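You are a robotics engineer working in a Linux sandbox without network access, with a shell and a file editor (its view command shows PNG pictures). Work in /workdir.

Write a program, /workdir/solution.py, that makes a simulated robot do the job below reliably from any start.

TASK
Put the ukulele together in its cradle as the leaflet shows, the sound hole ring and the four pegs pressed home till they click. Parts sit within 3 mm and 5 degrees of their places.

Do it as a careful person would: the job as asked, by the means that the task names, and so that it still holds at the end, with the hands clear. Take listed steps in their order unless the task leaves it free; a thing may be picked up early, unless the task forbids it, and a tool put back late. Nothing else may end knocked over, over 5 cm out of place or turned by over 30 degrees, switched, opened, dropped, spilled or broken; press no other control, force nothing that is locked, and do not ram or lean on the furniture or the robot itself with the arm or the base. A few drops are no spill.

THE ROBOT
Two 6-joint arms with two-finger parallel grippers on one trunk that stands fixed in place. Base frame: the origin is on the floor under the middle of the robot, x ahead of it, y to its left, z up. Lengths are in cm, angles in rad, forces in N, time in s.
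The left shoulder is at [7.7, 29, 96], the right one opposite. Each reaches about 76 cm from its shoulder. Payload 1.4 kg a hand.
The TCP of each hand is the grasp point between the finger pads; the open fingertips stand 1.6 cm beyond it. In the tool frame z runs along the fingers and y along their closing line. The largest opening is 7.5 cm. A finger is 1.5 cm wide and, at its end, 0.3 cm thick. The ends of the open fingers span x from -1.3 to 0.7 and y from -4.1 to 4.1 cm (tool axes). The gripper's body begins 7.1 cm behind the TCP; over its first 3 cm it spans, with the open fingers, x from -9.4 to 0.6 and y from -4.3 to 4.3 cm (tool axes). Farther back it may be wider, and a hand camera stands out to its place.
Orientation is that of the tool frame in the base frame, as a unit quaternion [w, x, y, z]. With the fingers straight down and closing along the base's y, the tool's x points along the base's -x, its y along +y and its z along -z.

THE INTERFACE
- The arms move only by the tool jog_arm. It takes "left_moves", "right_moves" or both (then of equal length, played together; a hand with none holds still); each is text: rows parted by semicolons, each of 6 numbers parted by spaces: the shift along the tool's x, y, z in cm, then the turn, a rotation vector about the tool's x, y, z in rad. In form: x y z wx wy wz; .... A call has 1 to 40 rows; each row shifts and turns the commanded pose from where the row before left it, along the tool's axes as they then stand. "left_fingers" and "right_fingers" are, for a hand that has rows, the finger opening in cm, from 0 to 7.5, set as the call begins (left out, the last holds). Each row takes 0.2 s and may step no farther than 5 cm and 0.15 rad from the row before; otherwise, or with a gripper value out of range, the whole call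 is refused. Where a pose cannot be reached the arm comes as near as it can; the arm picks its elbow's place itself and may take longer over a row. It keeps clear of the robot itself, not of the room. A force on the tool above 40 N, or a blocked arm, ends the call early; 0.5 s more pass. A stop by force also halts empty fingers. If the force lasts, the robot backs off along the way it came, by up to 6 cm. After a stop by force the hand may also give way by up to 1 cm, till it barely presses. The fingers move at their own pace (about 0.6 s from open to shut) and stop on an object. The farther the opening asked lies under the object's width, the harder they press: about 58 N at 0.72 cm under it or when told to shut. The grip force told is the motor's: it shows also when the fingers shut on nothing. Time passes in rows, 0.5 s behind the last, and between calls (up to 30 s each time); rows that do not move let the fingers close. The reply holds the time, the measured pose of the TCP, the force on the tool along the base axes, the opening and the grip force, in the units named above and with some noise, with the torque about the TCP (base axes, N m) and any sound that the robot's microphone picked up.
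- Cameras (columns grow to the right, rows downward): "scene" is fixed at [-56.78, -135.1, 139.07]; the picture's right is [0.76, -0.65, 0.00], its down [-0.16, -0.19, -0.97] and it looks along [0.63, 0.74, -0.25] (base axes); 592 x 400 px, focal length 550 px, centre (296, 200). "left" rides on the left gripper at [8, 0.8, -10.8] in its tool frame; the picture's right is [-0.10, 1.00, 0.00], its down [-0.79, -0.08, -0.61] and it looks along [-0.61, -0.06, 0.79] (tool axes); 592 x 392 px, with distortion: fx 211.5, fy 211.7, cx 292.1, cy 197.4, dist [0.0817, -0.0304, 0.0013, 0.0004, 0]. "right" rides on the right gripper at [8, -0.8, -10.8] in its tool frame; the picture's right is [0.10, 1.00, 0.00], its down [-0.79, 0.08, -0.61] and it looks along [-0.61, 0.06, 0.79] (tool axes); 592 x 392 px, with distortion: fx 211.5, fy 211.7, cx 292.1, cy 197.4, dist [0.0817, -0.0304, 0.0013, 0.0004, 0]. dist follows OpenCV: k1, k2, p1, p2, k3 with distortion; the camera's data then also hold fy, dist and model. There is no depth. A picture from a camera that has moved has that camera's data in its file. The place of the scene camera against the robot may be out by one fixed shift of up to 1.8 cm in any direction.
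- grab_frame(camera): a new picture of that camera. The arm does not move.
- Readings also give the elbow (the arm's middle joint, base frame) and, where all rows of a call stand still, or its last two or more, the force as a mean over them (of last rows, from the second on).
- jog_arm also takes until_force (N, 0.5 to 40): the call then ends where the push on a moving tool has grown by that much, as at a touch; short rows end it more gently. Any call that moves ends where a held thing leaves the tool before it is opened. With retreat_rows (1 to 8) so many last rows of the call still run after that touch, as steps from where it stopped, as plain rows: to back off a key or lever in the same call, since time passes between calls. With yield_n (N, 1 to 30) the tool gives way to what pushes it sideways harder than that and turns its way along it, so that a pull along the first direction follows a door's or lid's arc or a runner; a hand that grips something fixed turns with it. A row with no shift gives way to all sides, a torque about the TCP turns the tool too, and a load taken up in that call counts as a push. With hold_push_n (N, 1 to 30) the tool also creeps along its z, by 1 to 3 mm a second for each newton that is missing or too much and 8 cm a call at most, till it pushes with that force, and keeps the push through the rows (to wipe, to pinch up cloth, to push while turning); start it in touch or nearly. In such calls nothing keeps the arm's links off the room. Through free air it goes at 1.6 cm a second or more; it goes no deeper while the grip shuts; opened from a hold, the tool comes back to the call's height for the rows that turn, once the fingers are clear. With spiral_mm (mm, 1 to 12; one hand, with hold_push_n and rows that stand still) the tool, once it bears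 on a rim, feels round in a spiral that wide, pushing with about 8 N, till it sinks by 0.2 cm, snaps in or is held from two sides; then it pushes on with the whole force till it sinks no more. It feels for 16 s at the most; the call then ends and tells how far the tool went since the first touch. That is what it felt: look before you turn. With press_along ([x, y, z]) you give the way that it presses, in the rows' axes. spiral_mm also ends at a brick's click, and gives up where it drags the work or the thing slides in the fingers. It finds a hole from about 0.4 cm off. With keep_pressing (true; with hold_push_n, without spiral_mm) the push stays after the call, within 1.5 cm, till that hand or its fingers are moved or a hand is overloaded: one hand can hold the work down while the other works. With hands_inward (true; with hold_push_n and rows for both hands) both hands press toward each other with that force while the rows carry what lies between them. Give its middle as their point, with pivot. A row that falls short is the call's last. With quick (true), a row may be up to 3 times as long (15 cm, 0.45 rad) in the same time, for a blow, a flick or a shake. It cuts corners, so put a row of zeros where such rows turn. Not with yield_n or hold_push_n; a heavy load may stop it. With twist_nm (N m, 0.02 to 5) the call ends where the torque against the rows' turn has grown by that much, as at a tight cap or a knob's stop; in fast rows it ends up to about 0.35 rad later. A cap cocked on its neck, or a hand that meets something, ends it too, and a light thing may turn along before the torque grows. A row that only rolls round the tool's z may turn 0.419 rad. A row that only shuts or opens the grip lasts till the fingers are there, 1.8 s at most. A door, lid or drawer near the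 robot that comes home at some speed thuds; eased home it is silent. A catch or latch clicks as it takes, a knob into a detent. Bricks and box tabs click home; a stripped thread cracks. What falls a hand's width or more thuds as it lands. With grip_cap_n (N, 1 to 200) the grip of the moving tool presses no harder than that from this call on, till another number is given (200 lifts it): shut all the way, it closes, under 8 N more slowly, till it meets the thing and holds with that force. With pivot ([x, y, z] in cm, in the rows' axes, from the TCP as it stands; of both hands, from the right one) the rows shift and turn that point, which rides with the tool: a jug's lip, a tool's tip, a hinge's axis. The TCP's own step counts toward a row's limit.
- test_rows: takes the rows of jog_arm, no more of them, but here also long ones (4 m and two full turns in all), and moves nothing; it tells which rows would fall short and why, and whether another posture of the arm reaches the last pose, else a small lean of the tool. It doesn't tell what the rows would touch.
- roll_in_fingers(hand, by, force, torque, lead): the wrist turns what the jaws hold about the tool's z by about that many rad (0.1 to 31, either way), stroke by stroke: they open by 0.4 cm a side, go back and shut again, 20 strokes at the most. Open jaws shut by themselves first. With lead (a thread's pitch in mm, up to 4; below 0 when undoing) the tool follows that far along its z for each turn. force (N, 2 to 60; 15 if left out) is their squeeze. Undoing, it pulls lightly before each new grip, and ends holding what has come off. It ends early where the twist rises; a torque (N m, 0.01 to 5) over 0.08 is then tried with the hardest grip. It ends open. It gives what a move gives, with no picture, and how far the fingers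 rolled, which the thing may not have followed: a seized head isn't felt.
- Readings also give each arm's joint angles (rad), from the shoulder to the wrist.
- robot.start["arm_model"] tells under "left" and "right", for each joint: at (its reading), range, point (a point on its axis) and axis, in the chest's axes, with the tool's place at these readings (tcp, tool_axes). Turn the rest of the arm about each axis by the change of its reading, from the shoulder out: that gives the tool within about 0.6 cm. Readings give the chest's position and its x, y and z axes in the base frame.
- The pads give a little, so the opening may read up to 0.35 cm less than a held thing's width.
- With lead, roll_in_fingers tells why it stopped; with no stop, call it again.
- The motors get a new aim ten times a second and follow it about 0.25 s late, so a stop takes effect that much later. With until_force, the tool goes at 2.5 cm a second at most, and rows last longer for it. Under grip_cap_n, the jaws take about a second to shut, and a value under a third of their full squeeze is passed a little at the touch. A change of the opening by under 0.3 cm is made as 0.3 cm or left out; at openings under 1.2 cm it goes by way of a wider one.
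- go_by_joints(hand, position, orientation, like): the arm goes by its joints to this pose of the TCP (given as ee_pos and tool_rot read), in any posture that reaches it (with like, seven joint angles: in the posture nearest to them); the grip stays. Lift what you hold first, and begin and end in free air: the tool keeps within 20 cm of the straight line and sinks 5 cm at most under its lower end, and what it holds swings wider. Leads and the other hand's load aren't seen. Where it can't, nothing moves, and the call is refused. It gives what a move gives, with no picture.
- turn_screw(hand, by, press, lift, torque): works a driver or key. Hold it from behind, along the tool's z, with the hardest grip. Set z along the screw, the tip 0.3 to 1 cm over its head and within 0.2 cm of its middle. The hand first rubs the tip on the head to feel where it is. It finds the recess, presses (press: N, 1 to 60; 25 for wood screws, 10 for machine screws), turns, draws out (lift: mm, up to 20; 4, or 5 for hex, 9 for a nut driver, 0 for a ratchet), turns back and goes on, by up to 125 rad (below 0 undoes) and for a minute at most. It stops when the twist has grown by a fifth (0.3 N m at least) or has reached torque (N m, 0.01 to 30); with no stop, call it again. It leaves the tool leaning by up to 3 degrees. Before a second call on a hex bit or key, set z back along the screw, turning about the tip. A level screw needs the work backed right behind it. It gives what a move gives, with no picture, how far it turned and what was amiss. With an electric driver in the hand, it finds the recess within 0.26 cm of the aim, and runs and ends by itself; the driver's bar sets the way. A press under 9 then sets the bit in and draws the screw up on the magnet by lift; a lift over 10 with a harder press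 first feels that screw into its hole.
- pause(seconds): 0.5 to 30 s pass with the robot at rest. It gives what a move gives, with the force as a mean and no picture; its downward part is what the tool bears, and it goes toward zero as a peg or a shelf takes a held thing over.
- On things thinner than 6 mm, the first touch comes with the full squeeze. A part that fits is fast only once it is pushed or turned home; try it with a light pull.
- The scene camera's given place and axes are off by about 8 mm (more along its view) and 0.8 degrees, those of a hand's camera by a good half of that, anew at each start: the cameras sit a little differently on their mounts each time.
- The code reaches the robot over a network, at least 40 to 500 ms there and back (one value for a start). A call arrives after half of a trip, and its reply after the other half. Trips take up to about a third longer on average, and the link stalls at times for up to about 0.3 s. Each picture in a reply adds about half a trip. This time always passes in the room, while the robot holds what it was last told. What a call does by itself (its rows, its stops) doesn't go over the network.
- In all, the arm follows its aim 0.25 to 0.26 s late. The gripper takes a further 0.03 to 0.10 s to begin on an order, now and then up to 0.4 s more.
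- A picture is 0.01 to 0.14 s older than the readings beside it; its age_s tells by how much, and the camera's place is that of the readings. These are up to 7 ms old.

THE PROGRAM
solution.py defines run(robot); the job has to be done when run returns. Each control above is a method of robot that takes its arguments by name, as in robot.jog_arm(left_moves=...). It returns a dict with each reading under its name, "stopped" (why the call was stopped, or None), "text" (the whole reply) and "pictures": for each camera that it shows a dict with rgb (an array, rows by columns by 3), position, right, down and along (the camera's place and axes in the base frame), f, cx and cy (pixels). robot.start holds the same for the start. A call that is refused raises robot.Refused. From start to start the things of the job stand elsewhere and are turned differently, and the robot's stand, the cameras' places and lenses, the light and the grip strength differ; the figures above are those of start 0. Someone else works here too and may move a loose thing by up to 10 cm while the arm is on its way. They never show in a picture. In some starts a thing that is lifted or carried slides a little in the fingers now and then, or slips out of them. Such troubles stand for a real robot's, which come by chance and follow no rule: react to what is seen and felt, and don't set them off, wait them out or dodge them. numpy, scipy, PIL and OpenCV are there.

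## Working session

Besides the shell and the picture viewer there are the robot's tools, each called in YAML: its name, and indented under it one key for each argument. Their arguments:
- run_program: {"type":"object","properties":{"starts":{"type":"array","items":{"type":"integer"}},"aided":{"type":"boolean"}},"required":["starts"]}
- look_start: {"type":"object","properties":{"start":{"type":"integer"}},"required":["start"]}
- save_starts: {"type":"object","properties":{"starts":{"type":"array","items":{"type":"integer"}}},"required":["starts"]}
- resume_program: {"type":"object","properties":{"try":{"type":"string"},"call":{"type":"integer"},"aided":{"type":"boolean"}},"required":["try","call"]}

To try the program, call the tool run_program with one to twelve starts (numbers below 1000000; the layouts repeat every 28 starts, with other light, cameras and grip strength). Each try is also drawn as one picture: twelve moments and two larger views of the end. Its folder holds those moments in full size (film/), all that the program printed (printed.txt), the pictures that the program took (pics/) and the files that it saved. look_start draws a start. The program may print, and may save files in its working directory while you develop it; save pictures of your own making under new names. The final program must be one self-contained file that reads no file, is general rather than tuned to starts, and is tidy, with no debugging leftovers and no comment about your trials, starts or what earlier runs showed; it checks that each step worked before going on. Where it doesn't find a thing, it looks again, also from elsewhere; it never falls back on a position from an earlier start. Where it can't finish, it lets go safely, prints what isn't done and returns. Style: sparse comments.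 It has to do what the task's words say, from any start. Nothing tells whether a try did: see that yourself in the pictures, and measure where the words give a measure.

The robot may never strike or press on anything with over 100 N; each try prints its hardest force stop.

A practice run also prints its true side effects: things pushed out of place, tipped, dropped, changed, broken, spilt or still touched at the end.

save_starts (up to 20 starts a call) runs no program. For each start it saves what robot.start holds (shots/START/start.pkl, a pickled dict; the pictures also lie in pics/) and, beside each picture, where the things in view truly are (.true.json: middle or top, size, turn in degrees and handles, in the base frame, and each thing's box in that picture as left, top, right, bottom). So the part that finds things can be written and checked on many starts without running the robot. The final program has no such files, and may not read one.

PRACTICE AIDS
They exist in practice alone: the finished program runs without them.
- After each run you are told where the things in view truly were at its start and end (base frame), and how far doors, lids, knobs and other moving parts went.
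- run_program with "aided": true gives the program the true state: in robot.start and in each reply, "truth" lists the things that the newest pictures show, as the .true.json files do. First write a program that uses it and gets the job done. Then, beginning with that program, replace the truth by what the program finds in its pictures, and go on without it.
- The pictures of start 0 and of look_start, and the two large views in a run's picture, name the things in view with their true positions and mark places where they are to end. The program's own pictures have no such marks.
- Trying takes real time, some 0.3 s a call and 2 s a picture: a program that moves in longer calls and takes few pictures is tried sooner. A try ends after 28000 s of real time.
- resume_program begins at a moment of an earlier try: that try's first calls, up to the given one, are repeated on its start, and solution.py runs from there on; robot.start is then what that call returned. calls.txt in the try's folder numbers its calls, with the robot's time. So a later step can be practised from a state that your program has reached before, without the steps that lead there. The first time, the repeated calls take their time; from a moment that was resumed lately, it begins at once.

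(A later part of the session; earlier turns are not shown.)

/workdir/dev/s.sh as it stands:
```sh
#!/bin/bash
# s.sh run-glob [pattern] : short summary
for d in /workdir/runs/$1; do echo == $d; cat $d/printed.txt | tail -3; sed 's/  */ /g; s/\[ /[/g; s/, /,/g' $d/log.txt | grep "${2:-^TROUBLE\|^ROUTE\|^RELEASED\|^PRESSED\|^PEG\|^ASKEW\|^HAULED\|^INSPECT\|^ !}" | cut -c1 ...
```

```bash
cd /workdir/dev; ./s.sh '042_start*' '^TROUBLE\|^ROUTE\|^RELEASED\|^PRESSED\|^PEG\|^ASKEW\|^HAULED\|^CHECKPOINT\|^insert\|^SQUEEZE\|^wobble\|^ !' 180
```

```text
== /workdir/runs/042_start20
Checking the work so far, since the peg cannot be pressed home
CHECKPOINT 1 done 0 call 13 pics 5 t 64
HAULED [6.83 1.77] 6.34 [-52.58 -16.66 -74.69] T[51.1,11.9,78.0] y-96.0 t0 T[31.2,-18.3,77.2] y-96.0 t0
HAULED [6.83 1.77] 6.34 [-45.97 -15.79 -74.88] T[51.1,11.9,78.0] y-96.0 t0 T[31.2,-18.3,77.2] y-96.0 t0
CHECKPOINT 2 done 0 call 75 pics 9 t 161
CHECKPOINT 3 done 0 call 75 pics 9 t 161
ROUTE neck 0.31 left lean/tilt [-30.00 0.00] [0.00 -1.43 0.40] [-16.45 -32.09 2.27] True
insert neck 0 True -0.05 [-0.10 -0.50 -0.00] T[48.2,-14.2,78.7] y-96.0 t0 T[48.2,-14.2,78.7] y-96.0 t0
RELEASED neck True T[48.2,-14.2,78.7] y-96.0 t0 T[48.2,-14.2,78.7] y-96.0 t0
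CHECKPOINT 4 done 1 call 140 pics 15 t 246
ROUTE fretboard 1.09 left lean/tilt [-30.00 0.00] [0.00 -4.61 1.74] [-17.96 11.95 1.00] True
insert fretboard 0 False 0.61 [-0.21 -0.70 0.00] T[48.7,-8.1,81.4] y-96.0 t0 T[48.2,-14.2,78.7] y-96.0 t0
insert fretboard 1 False 0.45 [-0.07 -0.55 0.00] T[48.8,-8.0,81.3] y-96.0 t0 T[48.2,-14.2,78.7] y-96.0 t0
insert fretboard 2 True -0.01 [-0.03 -0.04 0.00] T[48.9,-7.4,80.8] y-96.0 t1 T[48.2,-14.3,78.7] y-96.0 t0
RELEASED fretboard False T[48.9,-7.4,80.8] y-96.0 t0 T[48.2,-14.3,78.7] y-96.0 t0
CHECKPOINT 5 done 2 call 296 pics 26 t 421
ROUTE nut 2.62 left lean/tilt [0.00 0.00] [-0.04 0.00 2.33] [-3.36 20.95 1.32] [-15.00 -4.00 0.00]
ROUTE nut 0.01 right lean/tilt [0.00 0.00] [-0.04 0.00 2.33] [-14.94 -3.97 0.55] True
insert nut 0 False 0.41 [0.94 0.02 0.00] T[48.6,-18.2,81.3] y-96.0 t1 T[48.1,-14.3,78.7] y-96.0 t0
insert nut 1 False 0.20 [-0.01 -0.55 -0.00] T[47.4,-18.6,81.1] y-97.0 t2 T[48.0,-14.2,78.6] y-97.0 t0
insert nut 2 True -0.01 [0.14 -0.00 0.00] T[47.4,-18.0,80.9] y-97.0 t1 T[47.9,-14.2,78.6] y-97.0 t0
RELEASED nut False T[47.5,-18.0,80.8] y-97.0 t0 T[47.9,-14.2,78.7] y-97.0 t0
CHECKPOINT 6 done 3 call 533 pics 44 t 721
ROUTE ring 0.02 left lean/tilt [-7.50 0.00] [0.00 0.27 1.29] [-10.85 25.79 0.43] True
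TROUBLE fill a pose is out of reach of the left arm
ROUTE ring 0.04 left lean/tilt [7.50 0.00] [0.04 -0.04 1.29] [-12.96 -6.98 0.56] True
insert ring 0 False 0.59 [-0.06 0.03 -0.00] T[50.6,8.4,81.0] y74.0 t2 T[48.0,-14.2,78.7] y-97.0 t0
insert ring 1 True 0.49 [-0.03 -0.08 -0.00] T[50.6,8.3,80.8] y71.0 t1 T[48.0,-14.2,78.7] y-97.0 t0
RELEASED ring False T[50.6,8.4,80.4] y72.0 t0 T[48.0,-14.2,78.7] y-97.0 t0
PRESSED ring [-0.01 0.04 0.05] T[50.6,8.4,80.4] y72.0 t0 T[48.0,-14.2,78.7] y-97.0 t0
 ! heard: snap
RELEASED ring True T[50.6,8.4,80.3] y72.0 t0 T[48.0,-14.2,78.7] y-97.0 t0
CHECKPOINT 7 done 4 call 750 pics 59 t 999
ROUTE bridge 3.30 left lean/tilt [-45.00 0.00] [0.00 0.66 1.66] [-5.86 -23.62 0.47] True
insert bridge 0 True 0.09 [0.05 0.08 0.00] T[51.6,17.0,81.0] y-97.0 t3 T[48.0,-14.2,78.7] y-96.0 t0
RELEASED bridge False T[51.6,16.9,81.0] y-97.0 t0 T[48.0,-14.2,78.7] y-96.0 t0
CHECKPOINT 8 done 5 call 808 pics 66 t 1078
ROUTE saddle 0.74 left lean/tilt [-7.50 0.00] [0.17 0.00 2.25] [6.54 15.84 0.59] True
insert saddle 0 True 0.24 [0.10 0.00 -0.00] T[51.7,16.4,81.5] y84.0 t2 T[48.0,-14.2,78.7] y-96.0 t0
RELEASED saddle False T[51.7,16.4,81.4] y83.0 t0 T[48.0,-14.3,78.7] y-96.0 t0
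CHECKPOINT 9 done 6 call 873 pics 73 t 1157
ROUTE peg 0.09 right lean/tilt [-15.00 0.00] [-6.61 0.00 1.30] [-6.57 -47.96 1.61] True
insert peg 0 0 2.98 [-0.00 -0.01 -0.07] [-2.98 0.11 -0.09 1.97] T[43.6,-20.7,79.5] y-96.0 t90 T[48.7,-14.3,78.7] y-95.0 t0
RELEASED peg False T[43.6,-20.7,79.3] y-96.0 t95 T[48.7,-14.3,78.7] y-95.0 t0
ROUTE peg 1.27 right lean/tilt [-15.00 0.00] [-6.61 0.00 1.30] [-4.19 -33.31 4.62] True
wobble 1.50 3.14 [-0.00 0.00 -0.09] T[43.8,-20.7,79.4] y-94.0 t92 T[48.7,-14.3,78.7] y-95.0 t0
wobble 2.50 3.14 [-0.00 0.01 -0.13] T[43.9,-20.7,79.3] y-95.0 t93 T[48.8,-14.2,78.6] y-95.0 t1
wobble 3.50 3.16 [-0.00 0.01 -0.12] T[43.9,-20.7,79.2] y-94.0 t93 T[48.8,-14.2,78.6] y-95.0 t1
wobble 2.50 3.23 [-0.00 0.06 -0.28] T[43.8,-20.6,79.3] y-93.0 t95 T[48.8,-14.2,78.7] y-95.0 t1
RELEASED peg False T[43.8,-20.6,79.3] y-93.0 t96 T[48.8,-14.2,78.7] y-95.0 t1
ROUTE peg 1.90 right lean/tilt [-52.50 0.00] [-7.04 0.00 1.09] [-4.07 -33.15 4.61] True
wobble 1.50 2.93 [-0.00 0.03 -0.06] T[44.1,-20.7,79.5] y-94.0 t92 T[48.9,-14.2,78.7] y-94.0 t1
wobble 2.50 2.69 [0.00 0.01 -0.11] T[44.0,-20.6,79.2] y-94.0 t95 T[48.9,-14.1,78.7] y-94.0 t2
wobble 3.50 2.79 [-0.00 -0.00 0.18] T[43.9,-20.6,79.2] y-94.0 t95 T[48.9,-14.1,78.7] y-94.0 t2
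wobble 2.50 2.92 [-0.00 -0.02 0.29] T[44.1,-20.6,79.3] y-94.0 t93 T[48.9,-14.1,78.7] y-94.0 t1
RELEASED peg False T[43.4,-20.5,79.1] y-96.0 t99 T[48.8,-14.1,78.7] y-95.0 t0
SQUEEZE 2.50 right (-1,np.float64(0.0),0.3) 7.18
RELEASED peg False T[43.4,-20.5,79.1] y-96.0 t99 T[48.8,-14.1,78.7] y-95.0 t0
ROUTE peg 2.47 right lean/tilt [-15.00 0.00] [-6.61 0.00 1.30] [-4.16 -33.00 4.51] True
TROUBLE fill the peg was missed
ROUTE peg 0.08 right lean/tilt [-15.00 0.00] [-6.61 0.00 1.30] [-2.40 -47.98 1.61] True
insert peg 0 0 5.44 [0.00 -0.02 -0.03] [-5.44 -0.01 -0.02 0.30] T[41.2,-20.4,79.7] y-95.0 t92 T[48.9,-14.1,78.7] y-95.0 t1
insert peg 0 0.18 4.44 [-0.00 0.01 0.26] [-4.43 0.03 0.32 0.96] T[42.3,-20.4,80.0] y-95.0 t91 T[48.9,-14.1,78.7] y-95.0 t1
insert peg 0 -0.18 5.71 [0.00 -0.04 -0.12] [-5.71 -0.05 -0.10 0.53] T[41.0,-20.4,79.6] y-94.0 t92 T[48.9,-14.1,78.7] y-95.0 t1
insert peg 0.20 0.05 4.92 [-0.01 0.19 0.10] [-4.92 0.17 0.14 0.74] T[41.8,-20.3,79.8] y-94.0 t91 T[48.9,-14.1,78.7] y-95.0 t1
insert peg -0.20 0.05 4.71 [0.02 -0.71 0.12] [-4.71 -0.66 0.18 1.44] T[42.0,-21.1,79.8] y-95.0 t91 T[48.9,-14.1,78.7] y-95.0 t1
insert peg 0.15 0.32 4.47 [-0.00 0.17 0.31] [-4.47 0.15 0.35 0.92] T[42.3,-20.3,79.8] y-94.0 t91 T[48.9,-14.1,78.6] y-95.0 t1
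insert peg -0.15 0.32 4.49 [0.01 -0.21 0.32] [-4.49 -0.20 0.39 1.18] T[42.3,-20.7,79.9] y-95.0 t91 T[48.9,-14.1,78.7] y-95.0 t1
insert peg 0.20 -0.25 4.43 [-0.03 0.97 -0.21] [-4.43 0.93 -0.21 1.65] T[42.5,-19.6,79.3] y-94.0 t92 T[48.9,-14.1,78.7] y-94.0 t1
insert peg -0.20 -0.25 5.60 [0.01 -0.23 -0.35] [-5.60 -0.26 -0.30 0.98] T[41.2,-20.7,79.3] y-94.0 t91 T[48.9,-14.1,78.7] y-94.0 t1
TROUBLE fill the peg does not go in
ROUTE peg 1.27 right lean/tilt [-15.00 0.00] [-6.61 0.00 1.30] [-14.90 -24.94 0.72] True
insert peg 0 0 5.26 [-0.00 0.11 -0.06] [-5.26 0.09 0.00 1.02] T[41.6,-20.3,79.5] y-94.0 t90 T[48.9,-14.1,78.7] y-94.0 t1
insert peg 0 0.18 4.65 [0.00 -0.02 0.10] [-4.65 -0.05 0.11 0.51] T[42.2,-20.5,79.8] y-94.0 t94 T[48.9,-14.1,78.6] y-95.0 t1
insert peg 0 -0.18 5.75 [0.00 -0.12 -0.29] [-5.75 -0.14 -0.23 1.03] T[41.2,-20.5,79.2] y-94.0 t91 T[48.9,-14.1,78.7] y-95.0 t1
insert peg 0.20 0.05 5.10 [-0.01 0.27 0.17] [-5.09 0.23 0.22 1.04] T[41.8,-20.2,79.7] y-94.0 t91 T[48.9,-14.1,78.7] y-95.0 t1
insert peg -0.20 0.05 4.62 [0.02 -0.57 -0.05] [-4.62 -0.57 0.03 1.37] T[42.3,-21.0,79.5] y-95.0 t91 T[48.9,-14.1,78.7] y-95.0 t1
insert peg 0.15 0.32 4.61 [-0.00 0.09 0.43] [-4.61 0.12 0.50 1.43] T[42.3,-20.3,80.0] y-95.0 t91 T[48.9,-14.1,78.7] y-95.0 t1
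insert peg -0.15 0.32 4.11 [-0.00 -0.03 -0.96] [-4.06 -0.09 -0.31 10.29] T[42.3,-20.6,79.9] y-95.0 t91 T[48.9,-14.1,78.7] y-95.0 t1
insert peg 0.20 -0.25 5.34 [-0.00 0.12 -0.27] [-5.34 0.08 -0.27 0.54] T[41.1,-20.3,79.5] y-94.0 t87 T[48.9,-14.1,78.7] y-95.0 t1
insert peg -0.20 -0.25 4.46 [0.02 -0.66 -0.51] [-4.46 -0.62 -0.41 1.66] T[42.0,-21.1,79.3] y-95.0 t86 T[48.9,-14.1,78.7] y-95.0 t1
TROUBLE fill the peg does not go in
ROUTE peg 2.47 right lean/tilt [-15.00 0.00] [-6.61 0.00 1.30] [-14.82 -24.94 0.45] True
insert peg 0 0 5.81 [-0.01 0.26 -0.10] [-5.81 0.20 -0.04 1.27] T[41.1,-20.2,79.3] y-93.0 t87 T[48.9,-14.1,78.7] y-95.0 t1
insert peg 0 0.18 5.25 [-0.01 0.21 0.03] [-5.25 0.16 0.09 1.19] T[41.6,-20.2,79.4] y-93.0 t87 T[48.9,-14.1,78.7] y-95.0 t1
insert peg 0 -0.18 5.76 [-0.00 0.07 -0.36] [-5.76 0.05 -0.28 1.30] T[41.1,-20.3,79.1] y-93.0 t87 T[48.9,-14.1,78.7] y-95.0 t1
insert peg 0.20 0.05 4.54 [-0.00 0.08 -0.15] [-4.54 0.07 -0.08 1.20] T[42.3,-20.4,79.3] y-94.0 t87 T[48.9,-14.1,78.7] y-95.0 t1
insert peg -0.20 0.05 4.22 [0.00 -0.04 0.13] [-4.22 -0.07 0.19 1.15] T[42.6,-20.6,79.6] y-93.0 t88 T[48.9,-14.1,78.7] y-94.0 t1
insert peg 0.15 0.32 3.05 [0.00 -0.05 0.13] [-3.05 -0.01 0.22 1.58] T[43.8,-20.7,79.6] y-95.0 t87 T[48.9,-14.2,78.7] y-95.0 t0
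RELEASED peg False T[43.8,-20.7,79.3] y-94.0 t95 T[48.9,-14.2,78.7] y-95.0 t0
ROUTE peg 1.36 right lean/tilt [-52.50 0.00] [-7.04 0.00 1.09] [-4.23 -33.21 4.65] True
wobble 1.50 3.07 [0.00 0.05 0.60] T[44.0,-20.7,79.3] y-94.0 t93 T[48.9,-14.2,78.6] y-94.0 t1
wobble 2.50 2.97 [-0.00 0.07 -0.46] T[44.1,-20.6,79.3] y-94.0 t93 T[48.9,-14.1,78.6] y-95.0 t1
wobble 3.50 2.96 [-0.00 0.09 -0.52] T[44.1,-20.6,79.2] y-94.0 t94 T[48.9,-14.1,78.6] y-95.0 t1
wobble 2.50 3.04 [0.00 0.09 -0.57] T[44.0,-20.6,79.3] y-94.0 t94 T[49.0,-14.1,78.7] y-94.0 t1
RELEASED peg False T[43.5,-20.5,79.2] y-95.0 t98 T[48.9,-14.1,78.7] y-95.0 t0
SQUEEZE inf left (1,np.float64(-45.0),0) 7.17
TROUBLE fill the peg cannot be pressed home
CHECKPOINT 10 done 6 call 1665 pics 174 t 2190
CHECKPOINT 11 done 3 call 1680 pics 180 t 2214
RELEASED nut False T[48.6,-18.0,80.8] y-94.0 t0 T[48.9,-14.1,78.7] y-94.0 t0
CHECKPOINT 12 done 4 call 1701 pics 183 t 2234
PRESSED bridge [0.11 -0.13 0.64] T[51.4,17.1,81.0] y-95.0 t0 T[48.9,-14.1,78.7] y-94.0 t0
RELEASED bridge False T[51.4,17.1,81.0] y-95.0 t0 T[48.9,-14.1,78.7] y-95.0 t0
CHECKPOINT 13 done 5 call 1722 pics 186 t 2266
PRESSED saddle [0.15 -0.13 -0.40] T[51.4,16.6,81.4] y85.0 t0 T[48.9,-14.1,78.7] y-95.0 t0
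RELEASED saddle False T[51.4,16.6,81.4] y85.0 t0 T[48.9,-14.1,78.7] y-95.0 t0
CHECKPOINT 14 done 6 call 1742 pics 189 t 2286
ROUTE peg 2.56 right lean/tilt [-52.50 0.00] [-7.04 0.00 1.09] [-4.17 -33.14 4.64] True
insert peg 0 0 1.95 [-0.01 0.23 2.60] [-1.72 0.21 1.33 20.56] T[44.9,-20.5,80.7] y-96.0 t107 T[48.9,-14.1,78.7] y-95.0 t0
insert peg 0 0.18 4.57 [0.00 -0.04 -0.33] [-4.56 -0.05 -0.11 3.65] T[42.3,-20.6,79.3] y-93.0 t86 T[48.9,-14.1,78.7] y-94.0 t1
insert peg 0 -0.18 4.68 [0.00 -0.00 -0.52] [-4.67 0.06 -0.43 1.70] T[42.3,-20.5,79.1] y-95.0 t88 T[48.9,-14.1,78.7] y-94.0 t1
 ! stopped in row 2 (right hand): the held thing left the tool; the commanded pose is now the measured one
TROUBLE fill the right arm was stopped: stopped in row 2 (right hand): the held thing left the tool; the commanded pose is now the measured one
ROUTE peg 0.07 right lean/tilt [-15.00 0.00] [-6.61 0.00 1.30] [1.72 -47.97 1.59] True
TROUBLE fill there is no free way for the right hand
ROUTE peg 0.07 right lean/tilt [-15.00 0.00] [-6.61 0.00 1.30] [1.72 -47.97 1.59] True
TROUBLE fill there is no free way for the right hand
== /workdir/runs/042_start6
CHECKPOINT 1 done 0 call 13 pics 5 t 62
HAULED [6.49 1.78] 5.74 [-53.50 -10.84 -74.66] T[51.4,6.7,78.0] y-96.0 t0 T[31.8,-23.7,77.2] y-96.0 t0
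HAULED [6.49 1.78] 5.74 [-46.86 -10.74 -74.79] T[51.4,6.7,78.0] y-96.0 t0 T[31.8,-23.7,77.2] y-96.0 t0
CHECKPOINT 2 done 0 call 84 pics 9 t 168
CHECKPOINT 3 done 0 call 84 pics 9 t 168
ROUTE neck 0.86 left lean/tilt [-45.00 0.00] [0.00 -1.35 0.28] [-16.40 -32.12 2.29] True
insert neck 0 True 0.01 [0.17 -0.24 0.00] T[49.1,-19.4,78.7] y-95.0 t0 T[49.1,-19.4,78.7] y-95.0 t0
RELEASED neck True T[49.1,-19.5,78.7] y-95.0 t0 T[49.1,-19.5,78.7] y-95.0 t0
CHECKPOINT 4 done 1 call 159 pics 15 t 274
ROUTE fretboard 0.87 right lean/tilt [-22.50 0.00] [0.00 -7.80 1.76] [-17.99 11.90 1.06] True
insert fretboard 0 False 0.30 [0.38 1.32 0.00] T[50.1,-11.5,81.3] y-94.0 t1 T[49.1,-19.4,78.7] y-95.0 t0
insert fretboard 1 False 0.24 [0.07 0.46 0.00] T[49.7,-12.4,81.2] y-95.0 t0 T[49.1,-19.4,78.7] y-95.0 t0
insert fretboard 2 True -0.07 [0.05 0.27 -0.00] T[49.7,-12.5,80.9] y-95.0 t1 T[49.1,-19.4,78.6] y-95.0 t0
RELEASED fretboard False T[49.7,-12.5,80.8] y-95.0 t0 T[49.1,-19.4,78.7] y-95.0 t0
CHECKPOINT 5 done 2 call 353 pics 26 t 505
ROUTE nut 2.63 left lean/tilt [0.00 0.00] [-0.04 0.00 2.33] [-3.49 20.52 1.26] [-15.00 -10.00 0.00]
ROUTE nut 0.00 right lean/tilt [0.00 0.00] [-0.04 0.00 2.33] [-15.12 -9.92 0.55] True
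insert nut 0 True 0.08 [0.06 -0.08 0.00] T[48.7,-23.4,81.0] y-95.0 t2 T[49.1,-19.5,78.6] y-95.0 t0
RELEASED nut False T[48.8,-23.4,80.8] y-95.0 t0 T[49.1,-19.5,78.7] y-95.0 t0
CHECKPOINT 6 done 3 call 485 pics 40 t 685
ROUTE ring 0.07 left lean/tilt [-15.00 0.00] [0.00 -0.38 1.32] [-14.69 -3.40 0.60] True
TROUBLE fill a pose is out of reach of the left arm
ROUTE ring 0.17 left lean/tilt [-22.50 0.00] [0.25 -0.43 1.34] [-13.09 -3.85 0.55] True
insert ring 0 True 0.42 [-0.06 0.07 0.00] T[51.0,3.1,80.8] y32.0 t0 T[49.1,-19.5,78.7] y-95.0 t0
RELEASED ring False T[51.0,3.1,80.4] y32.0 t0 T[49.1,-19.5,78.7] y-95.0 t0
PRESSED ring [0.03 0.04 0.16] T[51.1,3.1,80.4] y34.0 t0 T[49.1,-19.5,78.7] y-95.0 t0
 ! heard: snap
RELEASED ring True T[51.0,3.1,80.3] y34.0 t0 T[49.1,-19.5,78.7] y-95.0 t0
CHECKPOINT 7 done 4 call 620 pics 54 t 829
ROUTE bridge 3.12 right lean/tilt [-45.00 0.00] [0.00 -0.66 1.66] [-6.23 -27.53 0.48] True
 ! stopped in row 4 (right hand): the arm was blocked (hand on something outside); the commanded pose is now the measured one
TROUBLE fill the right arm was stopped: stopped in row 4 (right hand): the arm was blocked (hand on something outside); the commanded pose is now the measured one
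ROUTE bridge 0.32 left lean/tilt [-7.50 0.00] [-0.21 0.00 1.75] [-10.88 13.80 0.46] True
insert bridge 0 True 0.04 [-0.03 0.02 -0.00] T[51.8,11.8,81.0] y-95.0 t2 T[49.1,-19.5,78.7] y-95.0 t0
RELEASED bridge False T[51.8,11.8,81.0] y-95.0 t0 T[49.1,-19.5,78.7] y-95.0 t0
CHECKPOINT 8 done 5 call 721 pics 68 t 966
ROUTE saddle 1.84 left lean/tilt [-45.00 0.00] [0.00 0.65 1.98] [18.97 15.13 -0.38] True
TROUBLE fill a pose is out of reach of the left arm
TROUBLE fill the saddle is not where it was
TROUBLE fill the saddle is not where it was
ROUTE saddle 11.66 left lean/tilt [90.00 0.00] [0.00 1.37 0.96] [-9.01 16.08 0.15] [-10.72 16.52 0.15]
ROUTE saddle 4.80 left lean/tilt [37.50 0.00] [0.00 1.26 1.71] [-11.09 16.98 0.15] [-11.00 20.00 0.00]
ROUTE saddle 0.07 left lean/tilt [-15.00 0.00] [-0.25 0.00 2.28] [-10.52 20.09 0.55] True
insert saddle 0 True 0.08 [-0.01 -0.09 -0.00] T[51.8,11.3,81.5] y-95.0 t1 T[49.2,-19.5,78.7] y-95.0 t0
RELEASED saddle False T[51.8,11.2,81.4] y-95.0 t0 T[49.2,-19.5,78.7] y-95.0 t0
CHECKPOINT 9 done 6 call 962 pics 109 t 1337
ROUTE peg 0.18 right lean/tilt [0.00 0.00] [-6.43 0.00 1.20] [-6.61 -47.84 1.59] True
insert peg 0 0 2.89 [-0.00 0.00 -0.14] [-2.89 0.05 -0.04 1.83] T[44.3,-26.0,79.6] y-95.0 t88 T[49.3,-19.5,78.6] y-94.0 t0
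RELEASED peg False T[44.3,-26.0,79.3] y-95.0 t95 T[49.3,-19.5,78.7] y-94.0 t0
SQUEEZE 2.20 right (1,np.float64(0.0),0) 7.16
 ! heard: snap
PEG True T[46.8,-26.2,79.6] y-95.0 t89 T[49.0,-19.5,78.7] y-95.0 t0
RELEASED peg True T[46.8,-26.2,79.6] y-95.0 t89 T[49.0,-19.5,78.7] y-95.0 t0
CHECKPOINT 10 done 7 call 1040 pics 118 t 1452
ROUTE peg 0.00 right lean/tilt [0.00 0.00] [-6.43 0.00 1.20] [-2.43 -47.93 1.66] True
insert peg 0 0 2.85 [0.00 -0.00 -0.09] [-2.85 0.06 0.00 1.75] T[44.1,-30.2,79.6] y-95.0 t89 T[49.3,-19.6,78.7] y-94.0 t0
RELEASED peg False T[47.2,-26.3,79.5] y-94.0 t90 T[49.3,-19.6,78.7] y-94.0 t0
ROUTE peg 0.46 right lean/tilt [-37.50 0.00] [-6.87 0.00 1.26] [-3.90 -37.46 4.59] True
TROUBLE fill the peg is not where it was
 ! right hand out of reach,approached as far as the arm can: row 6 (row 6: the arm would meet the robot's body; short by 0.3 cm and 0.0 rad)
TROUBLE fill the right arm was stopped: out of reach
TROUBLE fill the peg is not where it was
```

```bash
cd /workdir/runs/042_start6; awk '/^insert peg/{f=1} f' log.txt | sed 's/  */ /g; s/\[ /[/g; s/, /,/g' | grep -v "settle\|^ adv" | cut -c1-190 | head -90
```

```text
insert peg 0 0 2.89 [-0.00 0.00 -0.14] [-2.89 0.05 -0.04 1.83] T[44.3,-26.0,79.6] y-95.0 t88 T[49.3,-19.5,78.6] y-94.0 t0
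RELEASED peg False T[44.3,-26.0,79.3] y-95.0 t95 T[49.3,-19.5,78.7] y-94.0 t0
look right 0.79 [-0.02 -0.04 0.11 -0.04 -0.03 0.12] neck 0.76 215 peg 0.94 66 peg 0.98 53 peg 0.89 54
 snap 122
SQUEEZE 2.20 right (1,np.float64(0.0),0) 7.16
travel right (np.int64(4),0,0) [-4.45 -33.30 9.30]
look right 0.78 [0.07 0.01 -0.03 -0.02 0.12 -0.05] neck 0.71 227 peg 0.97 36 peg 0.93 31 peg 0.87 18 peg 0.89 69
 snap 123
look right 0.74 [-0.01 0.06 -0.09 -0.05 0.00 0.00] neck 0.71 231 peg 0.98 34 peg 0.91 25 peg 0.89 9 peg 0.91 73
 snap 124
 squeeze 6.74 0 [-0.11 -0.06 -0.08 -0.06 -0.10 0.19] T[44.4,-25.9,79.5] y-97.0 t88 T[49.2,-19.5,78.6] y-95.0 t0
 squeeze 6.35 0 [-0.10 -0.13 -0.10 0.12 0.05 0.12] T[44.7,-25.9,79.6] y-97.0 t88 T[49.1,-19.5,78.6] y-95.0 t1
 squeeze 6.14 0 [-0.12 -0.13 -0.10 0.06 -0.05 -0.05] T[44.9,-25.9,79.6] y-96.0 t88 T[49.1,-19.5,78.6] y-95.0 t1
 squeeze 6.05 1 [-0.14 -0.15 -0.10 0.05 -0.10 -0.27] T[45.0,-26.0,79.6] y-96.0 t88 T[49.1,-19.5,78.6] y-95.0 t1
 squeeze 5.89 0 [-0.13 -0.06 -0.17 -0.29 -0.08 -0.55] T[45.2,-26.0,79.6] y-96.0 t89 T[49.2,-19.5,78.6] y-95.0 t0
 squeeze 5.58 0 [-0.11 -0.13 -0.20 -0.18 -0.01 -0.55] T[45.5,-26.0,79.6] y-96.0 t88 T[49.1,-19.5,78.6] y-95.0 t1
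 squeeze 5.31 0 [-0.17 -0.13 -0.22 -0.18 -0.10 -0.48] T[45.7,-26.0,79.6] y-96.0 t88 T[49.1,-19.5,78.6] y-95.0 t1
 squeeze 4.93 0 [-0.19 -0.14 -0.25 -0.20 -0.16 -0.47] T[46.1,-26.1,79.6] y-95.0 t89 T[49.1,-19.5,78.7] y-95.0 t0
 squeeze 4.51 0 [-0.21 -0.17 -0.26 0.00 -0.24 -0.36] T[46.4,-26.1,79.6] y-95.0 t89 T[49.0,-19.5,78.7] y-95.0 t0
 ! heard: snap
 squeeze 4.16 0 [-0.23 -0.14 -0.29 0.09 -0.31 -0.25] T[46.8,-26.2,79.6] y-95.0 t89 T[49.0,-19.5,78.7] y-95.0 t0
PEG True T[46.8,-26.2,79.6] y-95.0 t89 T[49.0,-19.5,78.7] y-95.0 t0
RELEASED peg True T[46.8,-26.2,79.6] y-95.0 t89 T[49.0,-19.5,78.7] y-95.0 t0
CHECKPOINT 10 done 7 call 1040 pics 118 t 1452
ROUTE peg 0.00 right lean/tilt [0.00 0.00] [-6.43 0.00 1.20] [-2.43 -47.93 1.66] True
travel right (np.int64(4),0,0) [-2.38 -50.70 8.36]
look right 0.80 [-0.10 0.01 0.18 -0.21 -0.08 -0.03] neck 0.96 27 peg 0.89 63 peg 0.88 58 peg 0.94 66
 snap 125
look right 0.81 [-0.09 0.01 -0.01 0.04 -0.09 0.08] neck 1.00 6 peg 0.87 68 peg 0.93 56 peg 0.93 71
 snap 126
gripped peg 1.90 1.79 [0.04 -0.04 0.07 0.24 0.10 -0.05]
look right 0.75 [-0.02 -0.01 0.06 0.02 -0.01 -0.13] neck 1.00 5 peg 0.80 56 peg 0.91 67 peg 0.89 68
 held [0.02 0.07 0.00 0.02 0.05 0.64] [-2.34 -47.78 4.45] [-0.24 -0.39] T[46.8,-26.2,79.6] y-95.0 t90 T[49.0,-19.5,78.7] y-95.0 t0
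 snap 127
travel right (np.int64(4),3,3) [-10.36 -37.57 5.82]
look right 0.77 [-0.07 -0.03 -0.19 0.00 -0.13 0.05] neck 0.86 116 peg 0.91 56 peg 0.87 47 peg 1.00 3
 held [0.01 0.01 0.01 -0.02 -0.00 0.13] [-7.58 -37.64 4.78] [-0.59 -0.25] T[46.8,-26.2,79.6] y-95.0 t90 T[49.0,-19.5,78.7] y-95.0 t0
 snap 128
look right 0.74 [-0.03 -0.00 0.02 0.04 -0.10 -0.09] neck 0.79 133 peg 0.91 56 peg 0.81 53 peg 1.00 3
 held [0.01 0.00 -0.00 -0.01 0.02 0.01] [-7.35 -37.51 4.78] [-0.78 -0.12] T[46.8,-26.2,79.6] y-95.0 t90 T[49.0,-19.5,78.7] y-95.0 t0
 snap 129
look right 0.71 [0.04 -0.01 0.04 0.02 0.10 0.16] neck 0.60 163 peg 0.86 47 peg 0.91 62 peg 0.92 48
 held [0.00 -0.02 0.00 -0.01 -0.02 -0.08] [-3.66 -37.44 4.77] [-1.45 0.04] T[44.1,-30.2,79.6] y-95.0 t89 T[49.3,-19.6,78.7] y-94.0 t0
 snap 130
insert peg 0 0 2.85 [0.00 -0.00 -0.09] [-2.85 0.06 0.00 1.75] T[44.1,-30.2,79.6] y-95.0 t89 T[49.3,-19.6,78.7] y-94.0 t0
RELEASED peg False T[47.2,-26.3,79.5] y-94.0 t90 T[49.3,-19.6,78.7] y-94.0 t0
look right 0.75 [0.01 0.01 0.07 -0.11 -0.08 -0.06] neck 0.77 201 peg 0.94 55 peg 0.92 53 peg 0.88 41
 snap 131
ROUTE peg 0.46 right lean/tilt [-37.50 0.00] [-6.87 0.00 1.26] [-3.90 -37.46 4.59] True
travel right (np.int64(4),0,0) [-10.64 -37.69 10.00]
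look right 0.78 [-0.09 -0.03 -0.08 -0.03 0.39 0.00] neck 0.81 187 peg 0.62 40 peg 0.90 49
 refit peg 0.74 0.77 0.98
 snap 132
look right 0.77 [-0.04 -0.01 -0.07 -0.02 -0.11 0.05] neck 0.70 191 peg 0.78 37 peg 0.89 51 peg 0.77 43
 snap 133
gripped peg 1.90 1.78 [0.08 -0.01 -0.02 0.03 0.10 0.26]
look right 0.77 [0.05 -0.02 0.02 -0.01 0.13 -0.04] neck 0.69 192 peg 0.40 36 peg 0.91 56 peg 0.79 50
 held [-0.01 0.02 -0.01 0.12 -0.13 0.10] [-4.13 -37.60 4.50] [1.61 0.42] T[47.2,-26.3,79.5] y-94.0 t90 T[49.3,-19.6,78.7] y-94.0 t0
 refit peg 0.55 0.24 0.98
 snap 134
look right 0.77 [0.05 0.03 0.02 -0.08 0.07 0.03] neck 0.71 172 peg 0.65 36 peg 0.88 54 peg 0.82 44
 held [0.00 -0.02 -0.01 -0.00 0.05 -0.10] [-6.17 -37.55 4.96] [5.90 0.83] T[45.6,-26.0,79.7] y-98.0 t90 T[48.2,-19.5,78.7] y-98.0 t0
 refit peg 0.65 0.23 0.98
 snap 135
look right 0.72 [-0.04 0.06 -0.03 0.03 -0.05 -0.01] neck 0.75 162 peg 0.53 40 peg 0.88 46
 held [0.00 -0.01 -0.02 0.07 0.11 -0.08] [-8.20 -37.08 4.98] [-0.06 -0.34] T[45.7,-26.1,79.6] y-98.0 t90 T[48.3,-19.5,78.7] y-98.0 t0
 refit peg 0.53 0.12 0.98
 snap 136
TROUBLE fill the peg is not where it was
 ! right hand out of reach,approached as far as the arm can: row 6 (row 6: the arm would meet the robot's body; short by 0.3 cm and 0.0 rad)
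TROUBLE fill the right arm was stopped: out of reach
travel right (np.int64(4),0,0) [-12.55 -39.68 3.75]
look right 0.78 [0.14 -0.08 -0.02 0.25 0.04 0.04] neck 0.86 124 peg 0.92 100 peg 0.91 76
 snap 137
TROUBLE fill the peg is not where it was
```

```bash
cd /workdir/runs/042_start20; awk '/^TROUBLE fill the peg was missed/{f=1} f' log.txt | sed 's/  */ /g; s/\[ /[/g; s/, /,/g' | cut -c1-170 | sed -n '1,110p' | grep -v "snap"; cd /workdir/dev; ./s.sh '04[01]_start*' '^RELEASED peg False'
```

```text
TROUBLE fill the peg was missed
ROUTE peg 0.08 right lean/tilt [-15.00 0.00] [-6.61 0.00 1.30] [-2.40 -47.98 1.61] True
travel right (np.int64(4),0,0) [-2.32 -52.30 8.27]
look right 0.79 [0.13 -0.08 -0.06 0.69 0.10 -0.07] neck 0.94 32 peg 0.95 58 peg 0.97 61 peg 0.92 61
look right 0.74 [-0.06 -0.01 0.03 -0.04 -0.25 -0.20] neck 1.00 12 peg 0.93 61 peg 0.92 62 peg 0.93 70
 settle 0 0.23
 settle 1 0.02
 adv 1.59 0 0.00 [-0.01 0.02 0.00] [-2.32 -50.99 3.33] [0.17 -0.20 0.04] T[48.8,-14.1,78.7] y-95.0 t0
 adv 0.99 0.45 -0.14 [-0.18 0.01 0.00] [-2.49 -50.84 2.75] [-0.50 -0.18 0.11] T[48.8,-14.1,78.7] y-95.0 t0
 adv 0.66 0.45 -0.03 [0.19 0.03 0.01] [-2.12 -50.74 2.43] [0.16 0.30 -0.19] T[48.8,-14.1,78.7] y-95.0 t0
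 adv 0.26 0.45 0.02 [-0.00 0.09 0.02] [-2.31 -50.58 2.06] [0.30 -0.13 0.19] T[48.8,-14.1,78.7] y-95.0 t0
 adv -0.11 0.26 -0.09 [-0.06 -0.01 -0.00] [-2.37 -50.59 1.68] [-0.04 -0.04 -0.05] T[48.8,-14.1,78.7] y-95.0 t0
 settle 0 0.23
 settle 1 0.24
 settle 2 0.23
 settle 3 0.08
gripped peg 1.90 1.78 [-0.06 -0.04 -0.03 0.09 -0.01 -0.16]
look right 0.73 [-0.02 -0.00 0.11 -0.15 -0.16 -0.13] neck 1.00 2 peg 0.93 69 peg 0.85 58 peg 0.93 73
 held [-0.00 0.04 0.05 0.01 -0.23 0.35] [-2.50 -47.91 4.24] [-0.06 -0.54] T[43.5,-35.5,79.2] y-4.0 t90 T[48.8,-14.1,78.7] y-95.0 t0
travel right (np.int64(4),3,6) [-10.24 -33.40 6.02]
look right 0.79 [0.04 -0.08 -0.07 0.40 -0.05 0.32] body 0.92 84 neck 0.65 159 peg 0.86 58 peg 0.89 58 peg 0.99 51
 held [-0.00 -0.04 0.01 0.00 -0.07 -0.37] [-7.44 -33.39 4.72] [-0.02 -0.37] T[40.1,-20.5,79.6] y-95.0 t91 T[48.9,-14.1,78.6] y-95.0 t1
 settle 0 0.29
 settle 1 0.27
 settle 2 0.26
 settle 3 0.20
look right 0.76 [0.05 -0.04 -0.03 0.05 0.11 -0.06] body 0.92 85 neck 0.61 164 peg 0.88 57 peg 0.85 58 peg 0.98 51
 held [-0.00 -0.01 0.02 0.01 -0.08 -0.14] [-7.19 -33.36 4.70] [-0.53 -0.36] T[40.4,-20.5,79.6] y-95.0 t90 T[48.9,-14.1,78.7] y-95.0 t1
 settle 0 0.26
 settle 1 0.21
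 settle 2 0.17
 settle 3 0.67
 settle 4 0.49
 settle 5 0.09
 adv 3.32 0 0.00 [-0.00 -0.00 0.07] [-2.80 -33.08 4.77] [-0.07 -0.31 0.24] T[41.2,-20.3,79.7] y-95.0 t93 T[48.9,-14.1,78.7] y-95.0 t1
 adv 3.34 0.25 0.27 [0.00 -0.01 -0.09] [-2.82 -33.09 4.61] [0.15 0.53 -0.29] T[41.1,-20.4,79.6] y-95.0 t92 T[48.9,-14.1,78.6] y-95.0 t1
 adv 3.29 0.50 0.46 [0.00 -0.03 -0.06] [-2.77 -33.11 4.64] [0.20 0.58 -0.14] T[41.2,-20.4,79.7] y-95.0 t92 T[48.9,-14.1,78.6] y-95.0 t1
 adv 3.25 0.75 0.67 [0.00 -0.04 -0.07] [-2.73 -33.12 4.63] [0.17 0.55 -0.08] T[41.2,-20.4,79.7] y-95.0 t92 T[48.9,-14.1,78.7] y-95.0 t1
look right 0.80 [-0.02 0.07 0.01 -0.16 -0.07 0.08] body 0.90 91 neck 0.70 172 peg 0.90 61 peg 0.74 60 peg 0.97 54
 held [-0.01 -0.03 0.01 -0.01 -0.09 -0.18] [-6.40 -33.18 4.70] [-0.32 -0.18] T[41.2,-20.4,79.7] y-95.0 t92 T[48.9,-14.1,78.7] y-95.0 t1
insert peg 0 0 5.44 [0.00 -0.02 -0.03] [-5.44 -0.01 -0.02 0.30] T[41.2,-20.4,79.7] y-95.0 t92 T[48.9,-14.1,78.7] y-95.0 t1
 settle 0 0.10
 settle 1 0.14
 settle 2 0.09
look right 0.79 [0.03 -0.02 0.03 0.06 0.06 0.01] body 0.89 86 neck 0.66 163 peg 0.95 58 peg 0.78 60 peg 0.97 53
 held [-0.00 -0.00 0.02 -0.02 -0.11 -0.03] [-6.90 -33.13 4.71] [-0.13 -0.12] T[40.7,-20.3,79.7] y-94.0 t92 T[48.9,-14.1,78.7] y-95.0 t1
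 settle 0 0.20
 settle 1 0.05
 adv 3.54 0 0.00 [0.00 -0.04 0.03] [-2.96 -33.10 4.90] [0.07 0.22 0.11] T[41.0,-20.4,79.9] y-95.0 t92 T[48.9,-14.1,78.7] y-95.0 t1
 adv 3.40 0.25 0.11 [-0.00 -0.01 -0.20] [-2.82 -33.08 4.67] [0.13 0.30 0.13] T[41.2,-20.4,79.7] y-95.0 t92 T[48.9,-14.1,78.7] y-95.0 t1
 adv 3.14 0.25 0.10 [-0.00 0.00 -0.07] [-2.56 -33.05 4.80] [0.07 0.11 -0.23] T[41.4,-20.4,79.8] y-94.0 t92 T[48.9,-14.1,78.7] y-95.0 t1
 adv 2.96 0.25 0.17 [0.00 -0.05 -0.06] [-2.38 -33.10 4.80] [-0.15 0.11 0.01] T[41.6,-20.5,79.8] y-94.0 t92 T[48.9,-14.1,78.7] y-95.0 t1
 adv 2.60 0.25 0.07 [0.00 -0.02 0.00] [-2.03 -33.05 4.87] [0.07 -0.10 0.03] T[42.0,-20.5,79.9] y-94.0 t92 T[48.9,-14.1,78.7] y-95.0 t1
 adv 2.56 0.25 0.28 [0.00 -0.02 -0.03] [-1.99 -33.05 4.83] [0.10 0.29 0.08] T[42.0,-20.5,79.9] y-94.0 t92 T[48.9,-14.1,78.7] y-95.0 t1
 adv 2.30 0.50 0.26 [-0.00 0.06 0.05] [-1.72 -32.97 4.92] [-0.01 0.31 0.17] T[42.3,-20.4,80.0] y-94.0 t92 T[48.9,-14.1,78.7] y-95.0 t1
 adv 2.27 0.25 0.48 [-0.00 0.04 0.07] [-1.69 -32.98 4.93] [-0.04 0.30 -0.50] T[42.3,-20.5,80.0] y-94.0 t92 T[48.9,-14.1,78.7] y-95.0 t1
 adv 2.25 0.50 0.71 [-0.00 0.02 0.03] [-1.67 -33.01 4.89] [-0.00 0.35 -0.14] T[42.3,-20.5,79.9] y-94.0 t92 T[48.9,-14.1,78.7] y-95.0 t1
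 adv 2.23 0.75 0.95 [0.00 -0.00 0.03] [-1.66 -33.03 4.89] [0.17 0.66 0.01] T[42.3,-20.4,80.0] y-94.0 t91 T[48.9,-14.1,78.7] y-95.0 t1
look right 0.83 [-0.04 -0.01 -0.05 -0.02 -0.07 -0.02] body 0.87 88 neck 0.82 191 peg 0.91 61 peg 0.77 58 peg 0.97 54
 held [0.00 -0.02 0.03 -0.01 -0.10 -0.11] [-5.35 -33.11 5.03] [-0.97 0.05] T[42.3,-20.4,80.0] y-95.0 t91 T[48.9,-14.1,78.7] y-95.0 t1
insert peg 0 0.18 4.44 [-0.00 0.01 0.26] [-4.43 0.03 0.32 0.96] T[42.3,-20.4,80.0] y-95.0 t91 T[48.9,-14.1,78.7] y-95.0 t1
 settle 0 0.28
 settle 1 0.13
 settle 2 0.05
look right 0.78 [0.05 -0.02 0.06 0.06 0.11 -0.01] body 0.89 86 neck 0.65 168 peg 0.92 60 peg 0.76 57 peg 0.97 55
 held [-0.01 0.00 0.02 -0.01 -0.11 0.02] [-6.81 -33.21 4.70] [-0.04 -0.16] T[40.8,-20.4,79.6] y-94.0 t92 T[48.9,-14.1,78.7] y-95.0 t1
 settle 0 0.17
 settle 1 0.13
 settle 2 0.15
 settle 3 0.15
 settle 4 0.11
 settle 5 0.09
 adv 3.61 0 0.00 [0.00 -0.08 -0.04] [-3.07 -33.16 4.49] [0.16 0.26 -0.08] T[40.9,-20.4,79.5] y-94.0 t92 T[48.9,-14.1,78.7] y-95.0 t1
 adv 3.61 0.25 0.24 [0.00 -0.03 -0.08] [-3.06 -33.11 4.46] [0.08 0.33 -0.20] T[40.9,-20.4,79.5] y-94.0 t92 T[48.9,-14.1,78.7] y-95.0 t1
 adv 3.57 0.50 0.45 [0.00 -0.01 -0.06] [-3.02 -33.10 4.47] [0.06 0.29 -0.19] T[40.9,-20.4,79.5] y-94.0 t92 T[48.9,-14.1,78.7] y-95.0 t1
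 adv 3.53 0.75 0.67 [0.00 -0.02 -0.05] [-2.98 -33.10 4.48] [0.16 0.54 -0.09] T[41.0,-20.4,79.6] y-94.0 t92 T[48.9,-14.1,78.7] y-95.0 t1
look right 0.79 [-0.00 -0.01 -0.02 0.08 -0.00 -0.02] body 0.88 83 neck 0.67 169 peg 0.90 60 peg 0.78 58 peg 0.97 55
 held [-0.01 -0.00 0.02 -0.02 -0.10 -0.03] [-6.64 -33.23 4.61] [-0.53 -0.24] T[41.0,-20.4,79.6] y-94.0 t92 T[48.9,-14.1,78.7] y-95.0 t1
insert peg 0 -0.18 5.71 [0.00 -0.04 -0.12] [-5.71 -0.05 -0.10 0.53] T[41.0,-20.4,79.6] y-94.0 t92 T[48.9,-14.1,78.7] y-95.0 t1
 settle 0 0.13
 settle 1 0.28
 settle 2 0.22
 settle 3 0.15
look right 0.80 [-0.01 0.03 0.03 -0.15 0.02 0.11] body 0.91 83 neck 0.67 165 peg 0.87 61 peg 0.77 59 peg 0.99 53
 held [-0.01 0.00 0.02 -0.01 -0.13 -0.01] [-6.82 -33.24 4.57] [-0.07 -0.04] T[40.8,-20.4,79.5] y-94.0 t92 T[48.9,-14.1,78.7] y-95.0 t1
 settle 0 0.32
 settle 1 0.06
 adv 3.53 0 0.00 [0.00 -0.05 0.04] [-3.03 -32.93 4.81] [-0.02 0.08 -0.04] T[41.0,-20.2,79.8] y-94.0 t92 T[48.9,-14.1,78.7] y-95.0 t1
 adv 3.45 0.25 0.17 [0.00 -0.05 -0.19] [-2.95 -32.93 4.58] [0.20 0.36 -0.06] T[41.1,-20.2,79.6] y-94.0 t92 T[48.9,-14.1,78.7] y-95.0 t1
 adv 3.10 0.50 0.07 [-0.00 0.09 -0.04] [-2.60 -32.79 4.73] [0.01 0.10 -0.10] T[41.4,-20.1,79.7] y-94.0 t92 T[48.9,-14.1,78.7] y-95.0 t1
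 adv 2.87 0.25 0.09 [0.00 -0.04 -0.02] [-2.38 -32.90 4.74] [0.07 0.07 -0.10] T[41.7,-20.3,79.8] y-94.0 t92 T[48.9,-14.1,78.7] y-95.0 t1
 adv 2.75 0.25 0.22 [-0.00 0.01 -0.02] [-2.25 -32.85 4.74] [-0.23 0.33 0.09] T[41.8,-20.3,79.8] y-95.0 t92 T[48.9,-14.1,78.7] y-95.0 t1
 adv 2.71 0.25 0.43 [0.00 -0.01 -0.02] [-2.22 -32.87 4.74] [-0.11 0.37 -0.03] T[41.8,-20.3,79.8] y-94.0 t91 T[48.9,-14.1,78.7] y-95.0 t1
 adv 2.69 0.50 0.66 [0.00 -0.02 -0.03] [-2.19 -32.88 4.73] [-0.04 0.53 -0.18] T[41.8,-20.3,79.8] y-94.0 t91 T[48.9,-14.1,78.7] y-95.0 t1
 adv 2.65 0.75 0.87 [0.00 -0.05 -0.05] [-2.15 -32.91 4.72] [0.07 0.51 -0.02] T[41.8,-20.3,79.8] y-94.0 t91 T[48.9,-14.1,78.7] y-95.0 t1
look right 0.80 [-0.05 -0.01 -0.08 0.02 -0.13 -0.07] body 0.94 91 neck 0.72 188 peg 0.89 62 peg 0.76 59 peg 0.95 56
 held [-0.01 -0.01 0.02 -0.03 -0.13 0.00] [-5.85 -32.99 4.86] [-0.80 -0.05] T[41.8,-20.3,79.8] y-94.0 t91 T[48.9,-14.1,78.7] y-95.0 t1
insert peg 0.20 0.05 4.92 [-0.01 0.19 0.10] [-4.92 0.17 0.14 0.74] T[41.8,-20.3,79.8] y-94.0 t91 T[48.9,-14.1,78.7] y-95.0 t1
== /workdir/runs/040_start0
Checking the work so far, since the nut was not found
== /workdir/runs/040_start18
Checking the work so far, since the left arm was stopped: stopped in row 5 (left hand): the arm was blocked; the commanded pose is now the measured one
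== /workdir/runs/041_start18
RELEASED peg False T[43.6,-25.8,79.5] y-95.0 t90 T[47.8,-19.3,78.7] y-95.0 t0
RELEASED peg False T[45.6,-26.0,79.5] y-94.0 t90 T[47.8,-19.4,78.7] y-94.0 t0
== /workdir/runs/041_start4
The ukulele is put together.
RELEASED peg False T[44.1,-15.7,79.5] y-96.0 t91 T[48.4,-9.3,78.7] y-96.0 t0
RELEASED peg False T[46.2,-16.0,79.5] y-95.0 t90 T[48.4,-9.3,78.7] y-95.0 t0
RELEASED peg False T[43.7,-19.8,80.2] y-98.0 t91 T[46.9,-9.2,79.2] y-98.0 t1
RELEASED peg False T[44.2,-15.7,80.1] y-98.0 t90 T[46.8,-9.2,79.2] y-98.0 t1
RELEASED peg False T[44.2,-15.7,80.1] y-98.0 t90 T[46.8,-9.2,79.2] y-98.0 t1
RELEASED peg False T[44.6,-15.8,79.6] y-98.0 t90 T[47.2,-9.3,78.7] y-98.0 t0
```

```bash
cd /workdir/runs/042_start20; awk '/^insert peg 0 0 2.98/{f=1} f' log.txt | sed 's/  */ /g; s/\[ /[/g; s/, /,/g' | grep "snap\|^TROUBLE\|^insert\|^RELEASED\|^gripped\|^SQ" | cut -c1-100 | head -50; cat /workdir/dev/mont.py | head -30; cat /workdir/dev/crop.py
```

```text
insert peg 0 0 2.98 [-0.00 -0.01 -0.07] [-2.98 0.11 -0.09 1.97] T[43.6,-20.7,79.5] y-96.0 t90 T[48.7
RELEASED peg False T[43.6,-20.7,79.3] y-96.0 t95 T[48.7,-14.3,78.7] y-95.0 t0
 snap 86
 snap 87
 snap 88
gripped peg 1.90 1.74 [-0.03 0.07 -0.02 -0.38 -0.09 0.15]
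 snap 89
 snap 90
 snap 91
 snap 92
 snap 93
RELEASED peg False T[43.8,-20.6,79.3] y-93.0 t96 T[48.8,-14.2,78.7] y-95.0 t1
 snap 94
 snap 95
 snap 96
gripped peg 1.90 1.76 [0.00 0.03 0.01 0.01 -0.02 -0.51]
 snap 97
 snap 98
 snap 99
 snap 100
 snap 101
RELEASED peg False T[43.4,-20.5,79.1] y-96.0 t99 T[48.8,-14.1,78.7] y-95.0 t0
 snap 102
SQUEEZE 2.50 right (-1,np.float64(0.0),0.3) 7.18
 snap 103
 snap 104
RELEASED peg False T[43.4,-20.5,79.1] y-96.0 t99 T[48.8,-14.1,78.7] y-95.0 t0
 snap 105
 snap 106
 snap 107
gripped peg 1.90 0.00 [0.12 -0.09 -0.09 0.17 0.24 -0.30]
TROUBLE fill the peg was missed
 snap 108
 snap 109
gripped peg 1.90 1.78 [-0.06 -0.04 -0.03 0.09 -0.01 -0.16]
 snap 110
 snap 111
 snap 112
 snap 113
insert peg 0 0 5.44 [0.00 -0.02 -0.03] [-5.44 -0.01 -0.02 0.30] T[41.2,-20.4,79.7] y-95.0 t92 T[48.9
 snap 114
 snap 115
insert peg 0 0.18 4.44 [-0.00 0.01 0.26] [-4.43 0.03 0.32 0.96] T[42.3,-20.4,80.0] y-95.0 t91 T[48.9
 snap 116
 snap 117
insert peg 0 -0.18 5.71 [0.00 -0.04 -0.12] [-5.71 -0.05 -0.10 0.53] T[41.0,-20.4,79.6] y-94.0 t92 T[
 snap 118
 snap 119
insert peg 0.20 0.05 4.92 [-0.01 0.19 0.10] [-4.92 0.17 0.14 0.74] T[41.8,-20.3,79.8] y-94.0 t91 T[4
 snap 120
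import sys, cv2, numpy as np
def mont(files, out, cols=3, scale=1.0, labels=None):
    ims=[cv2.imread(f) if isinstance(f,str) else f for f in files]
    ims=[cv2.resize(i,None,fx=scale,fy=scale,interpolation=cv2.INTER_CUBIC if scale>1 else cv2.INTER_AREA) for i in ims]
    h=max(i.shape[0] for i in ims); w=max(i.shape[1] for i in ims)
    rows=(len(ims)+cols-1)//cols
    M=np.zeros((rows*h,cols*w,3),np.uint8)
    for k,i in enumerate(ims):
        r,c=divmod(k,cols); M[r*h:r*h+i.shape[0],c*w:c*w+i.shape[1]]=i
        l=labels[k] if labels else str(k)
        cv2.putText(M,l,(c*w+4,r*h+16),cv2.FONT_HERSHEY_SIMPLEX,0.5,(0,255,255),1)
    cv2.imwrite(out,M)
if __name__=='__main__':
    mont(sys.argv[4:],sys.argv[1],int(sys.argv[2]),float(sys.argv[3]),[f.split('/')[-1][:-4] for f in sys.argv[4:]])
def crop(f,x0,y0,x1,y1,s): return cv2.resize(cv2.imread(f)[y0:y1,x0:x1],None,fx=s,fy=s,interpolation=cv2.INTER_CUBIC)
"""crop.py run kind snap... : raw + overlay crops around a part"""
import sys,numpy as np,cv2
from rep import *
run,kind=sys.argv[1:3]; r=R(run); tiles=[]
for sn in map(int,sys.argv[3:]):
    job,arm,v,d=r.load(sn)
    ps=[p for p in job.parts if p.name==kind]; p=min(ps,key=lambda p:(not p.riding,v.range_of(p)))
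    c=S.apply(v.frame(p),p.middle); px=v.pixels(c[:2]/c[2]).astype(int); h=int(__import__('os').environ.get('H',60))
    o=cv2.imread(r.d+'/o%03d.jpg'%sn); raw=v.rgb[...,::-1].clip(0,255)
    raw=(255*(raw/255)**.7).astype(np.uint8)
    a=cv2.resize(cv2.getRectSubPix(raw,(2*h,2*h),tuple(map(float,px))),(360,360),interpolation=cv2.INTER_CUBIC)
    b=cv2.resize(cv2.getRectSubPix(o,(4*h,4*h),tuple(map(float,2*px+.5))),(360,360),interpolation=cv2.INTER_CUBIC)
    cv2.putText(a,str(sn),(5,20),0,.7,(0,255,255),2); tiles.append(np.vstack([a,b]))
cv2.imwrite('/tmp/c.jpg',np.hstack(tiles))
```

```bash
cd /workdir/runs/042_start20; python /workdir/dev/mont.py /tmp/m.jpg 2 0.65 o086.jpg o104.jpg o113.jpg o117.jpg
```

```text
(no output)
```

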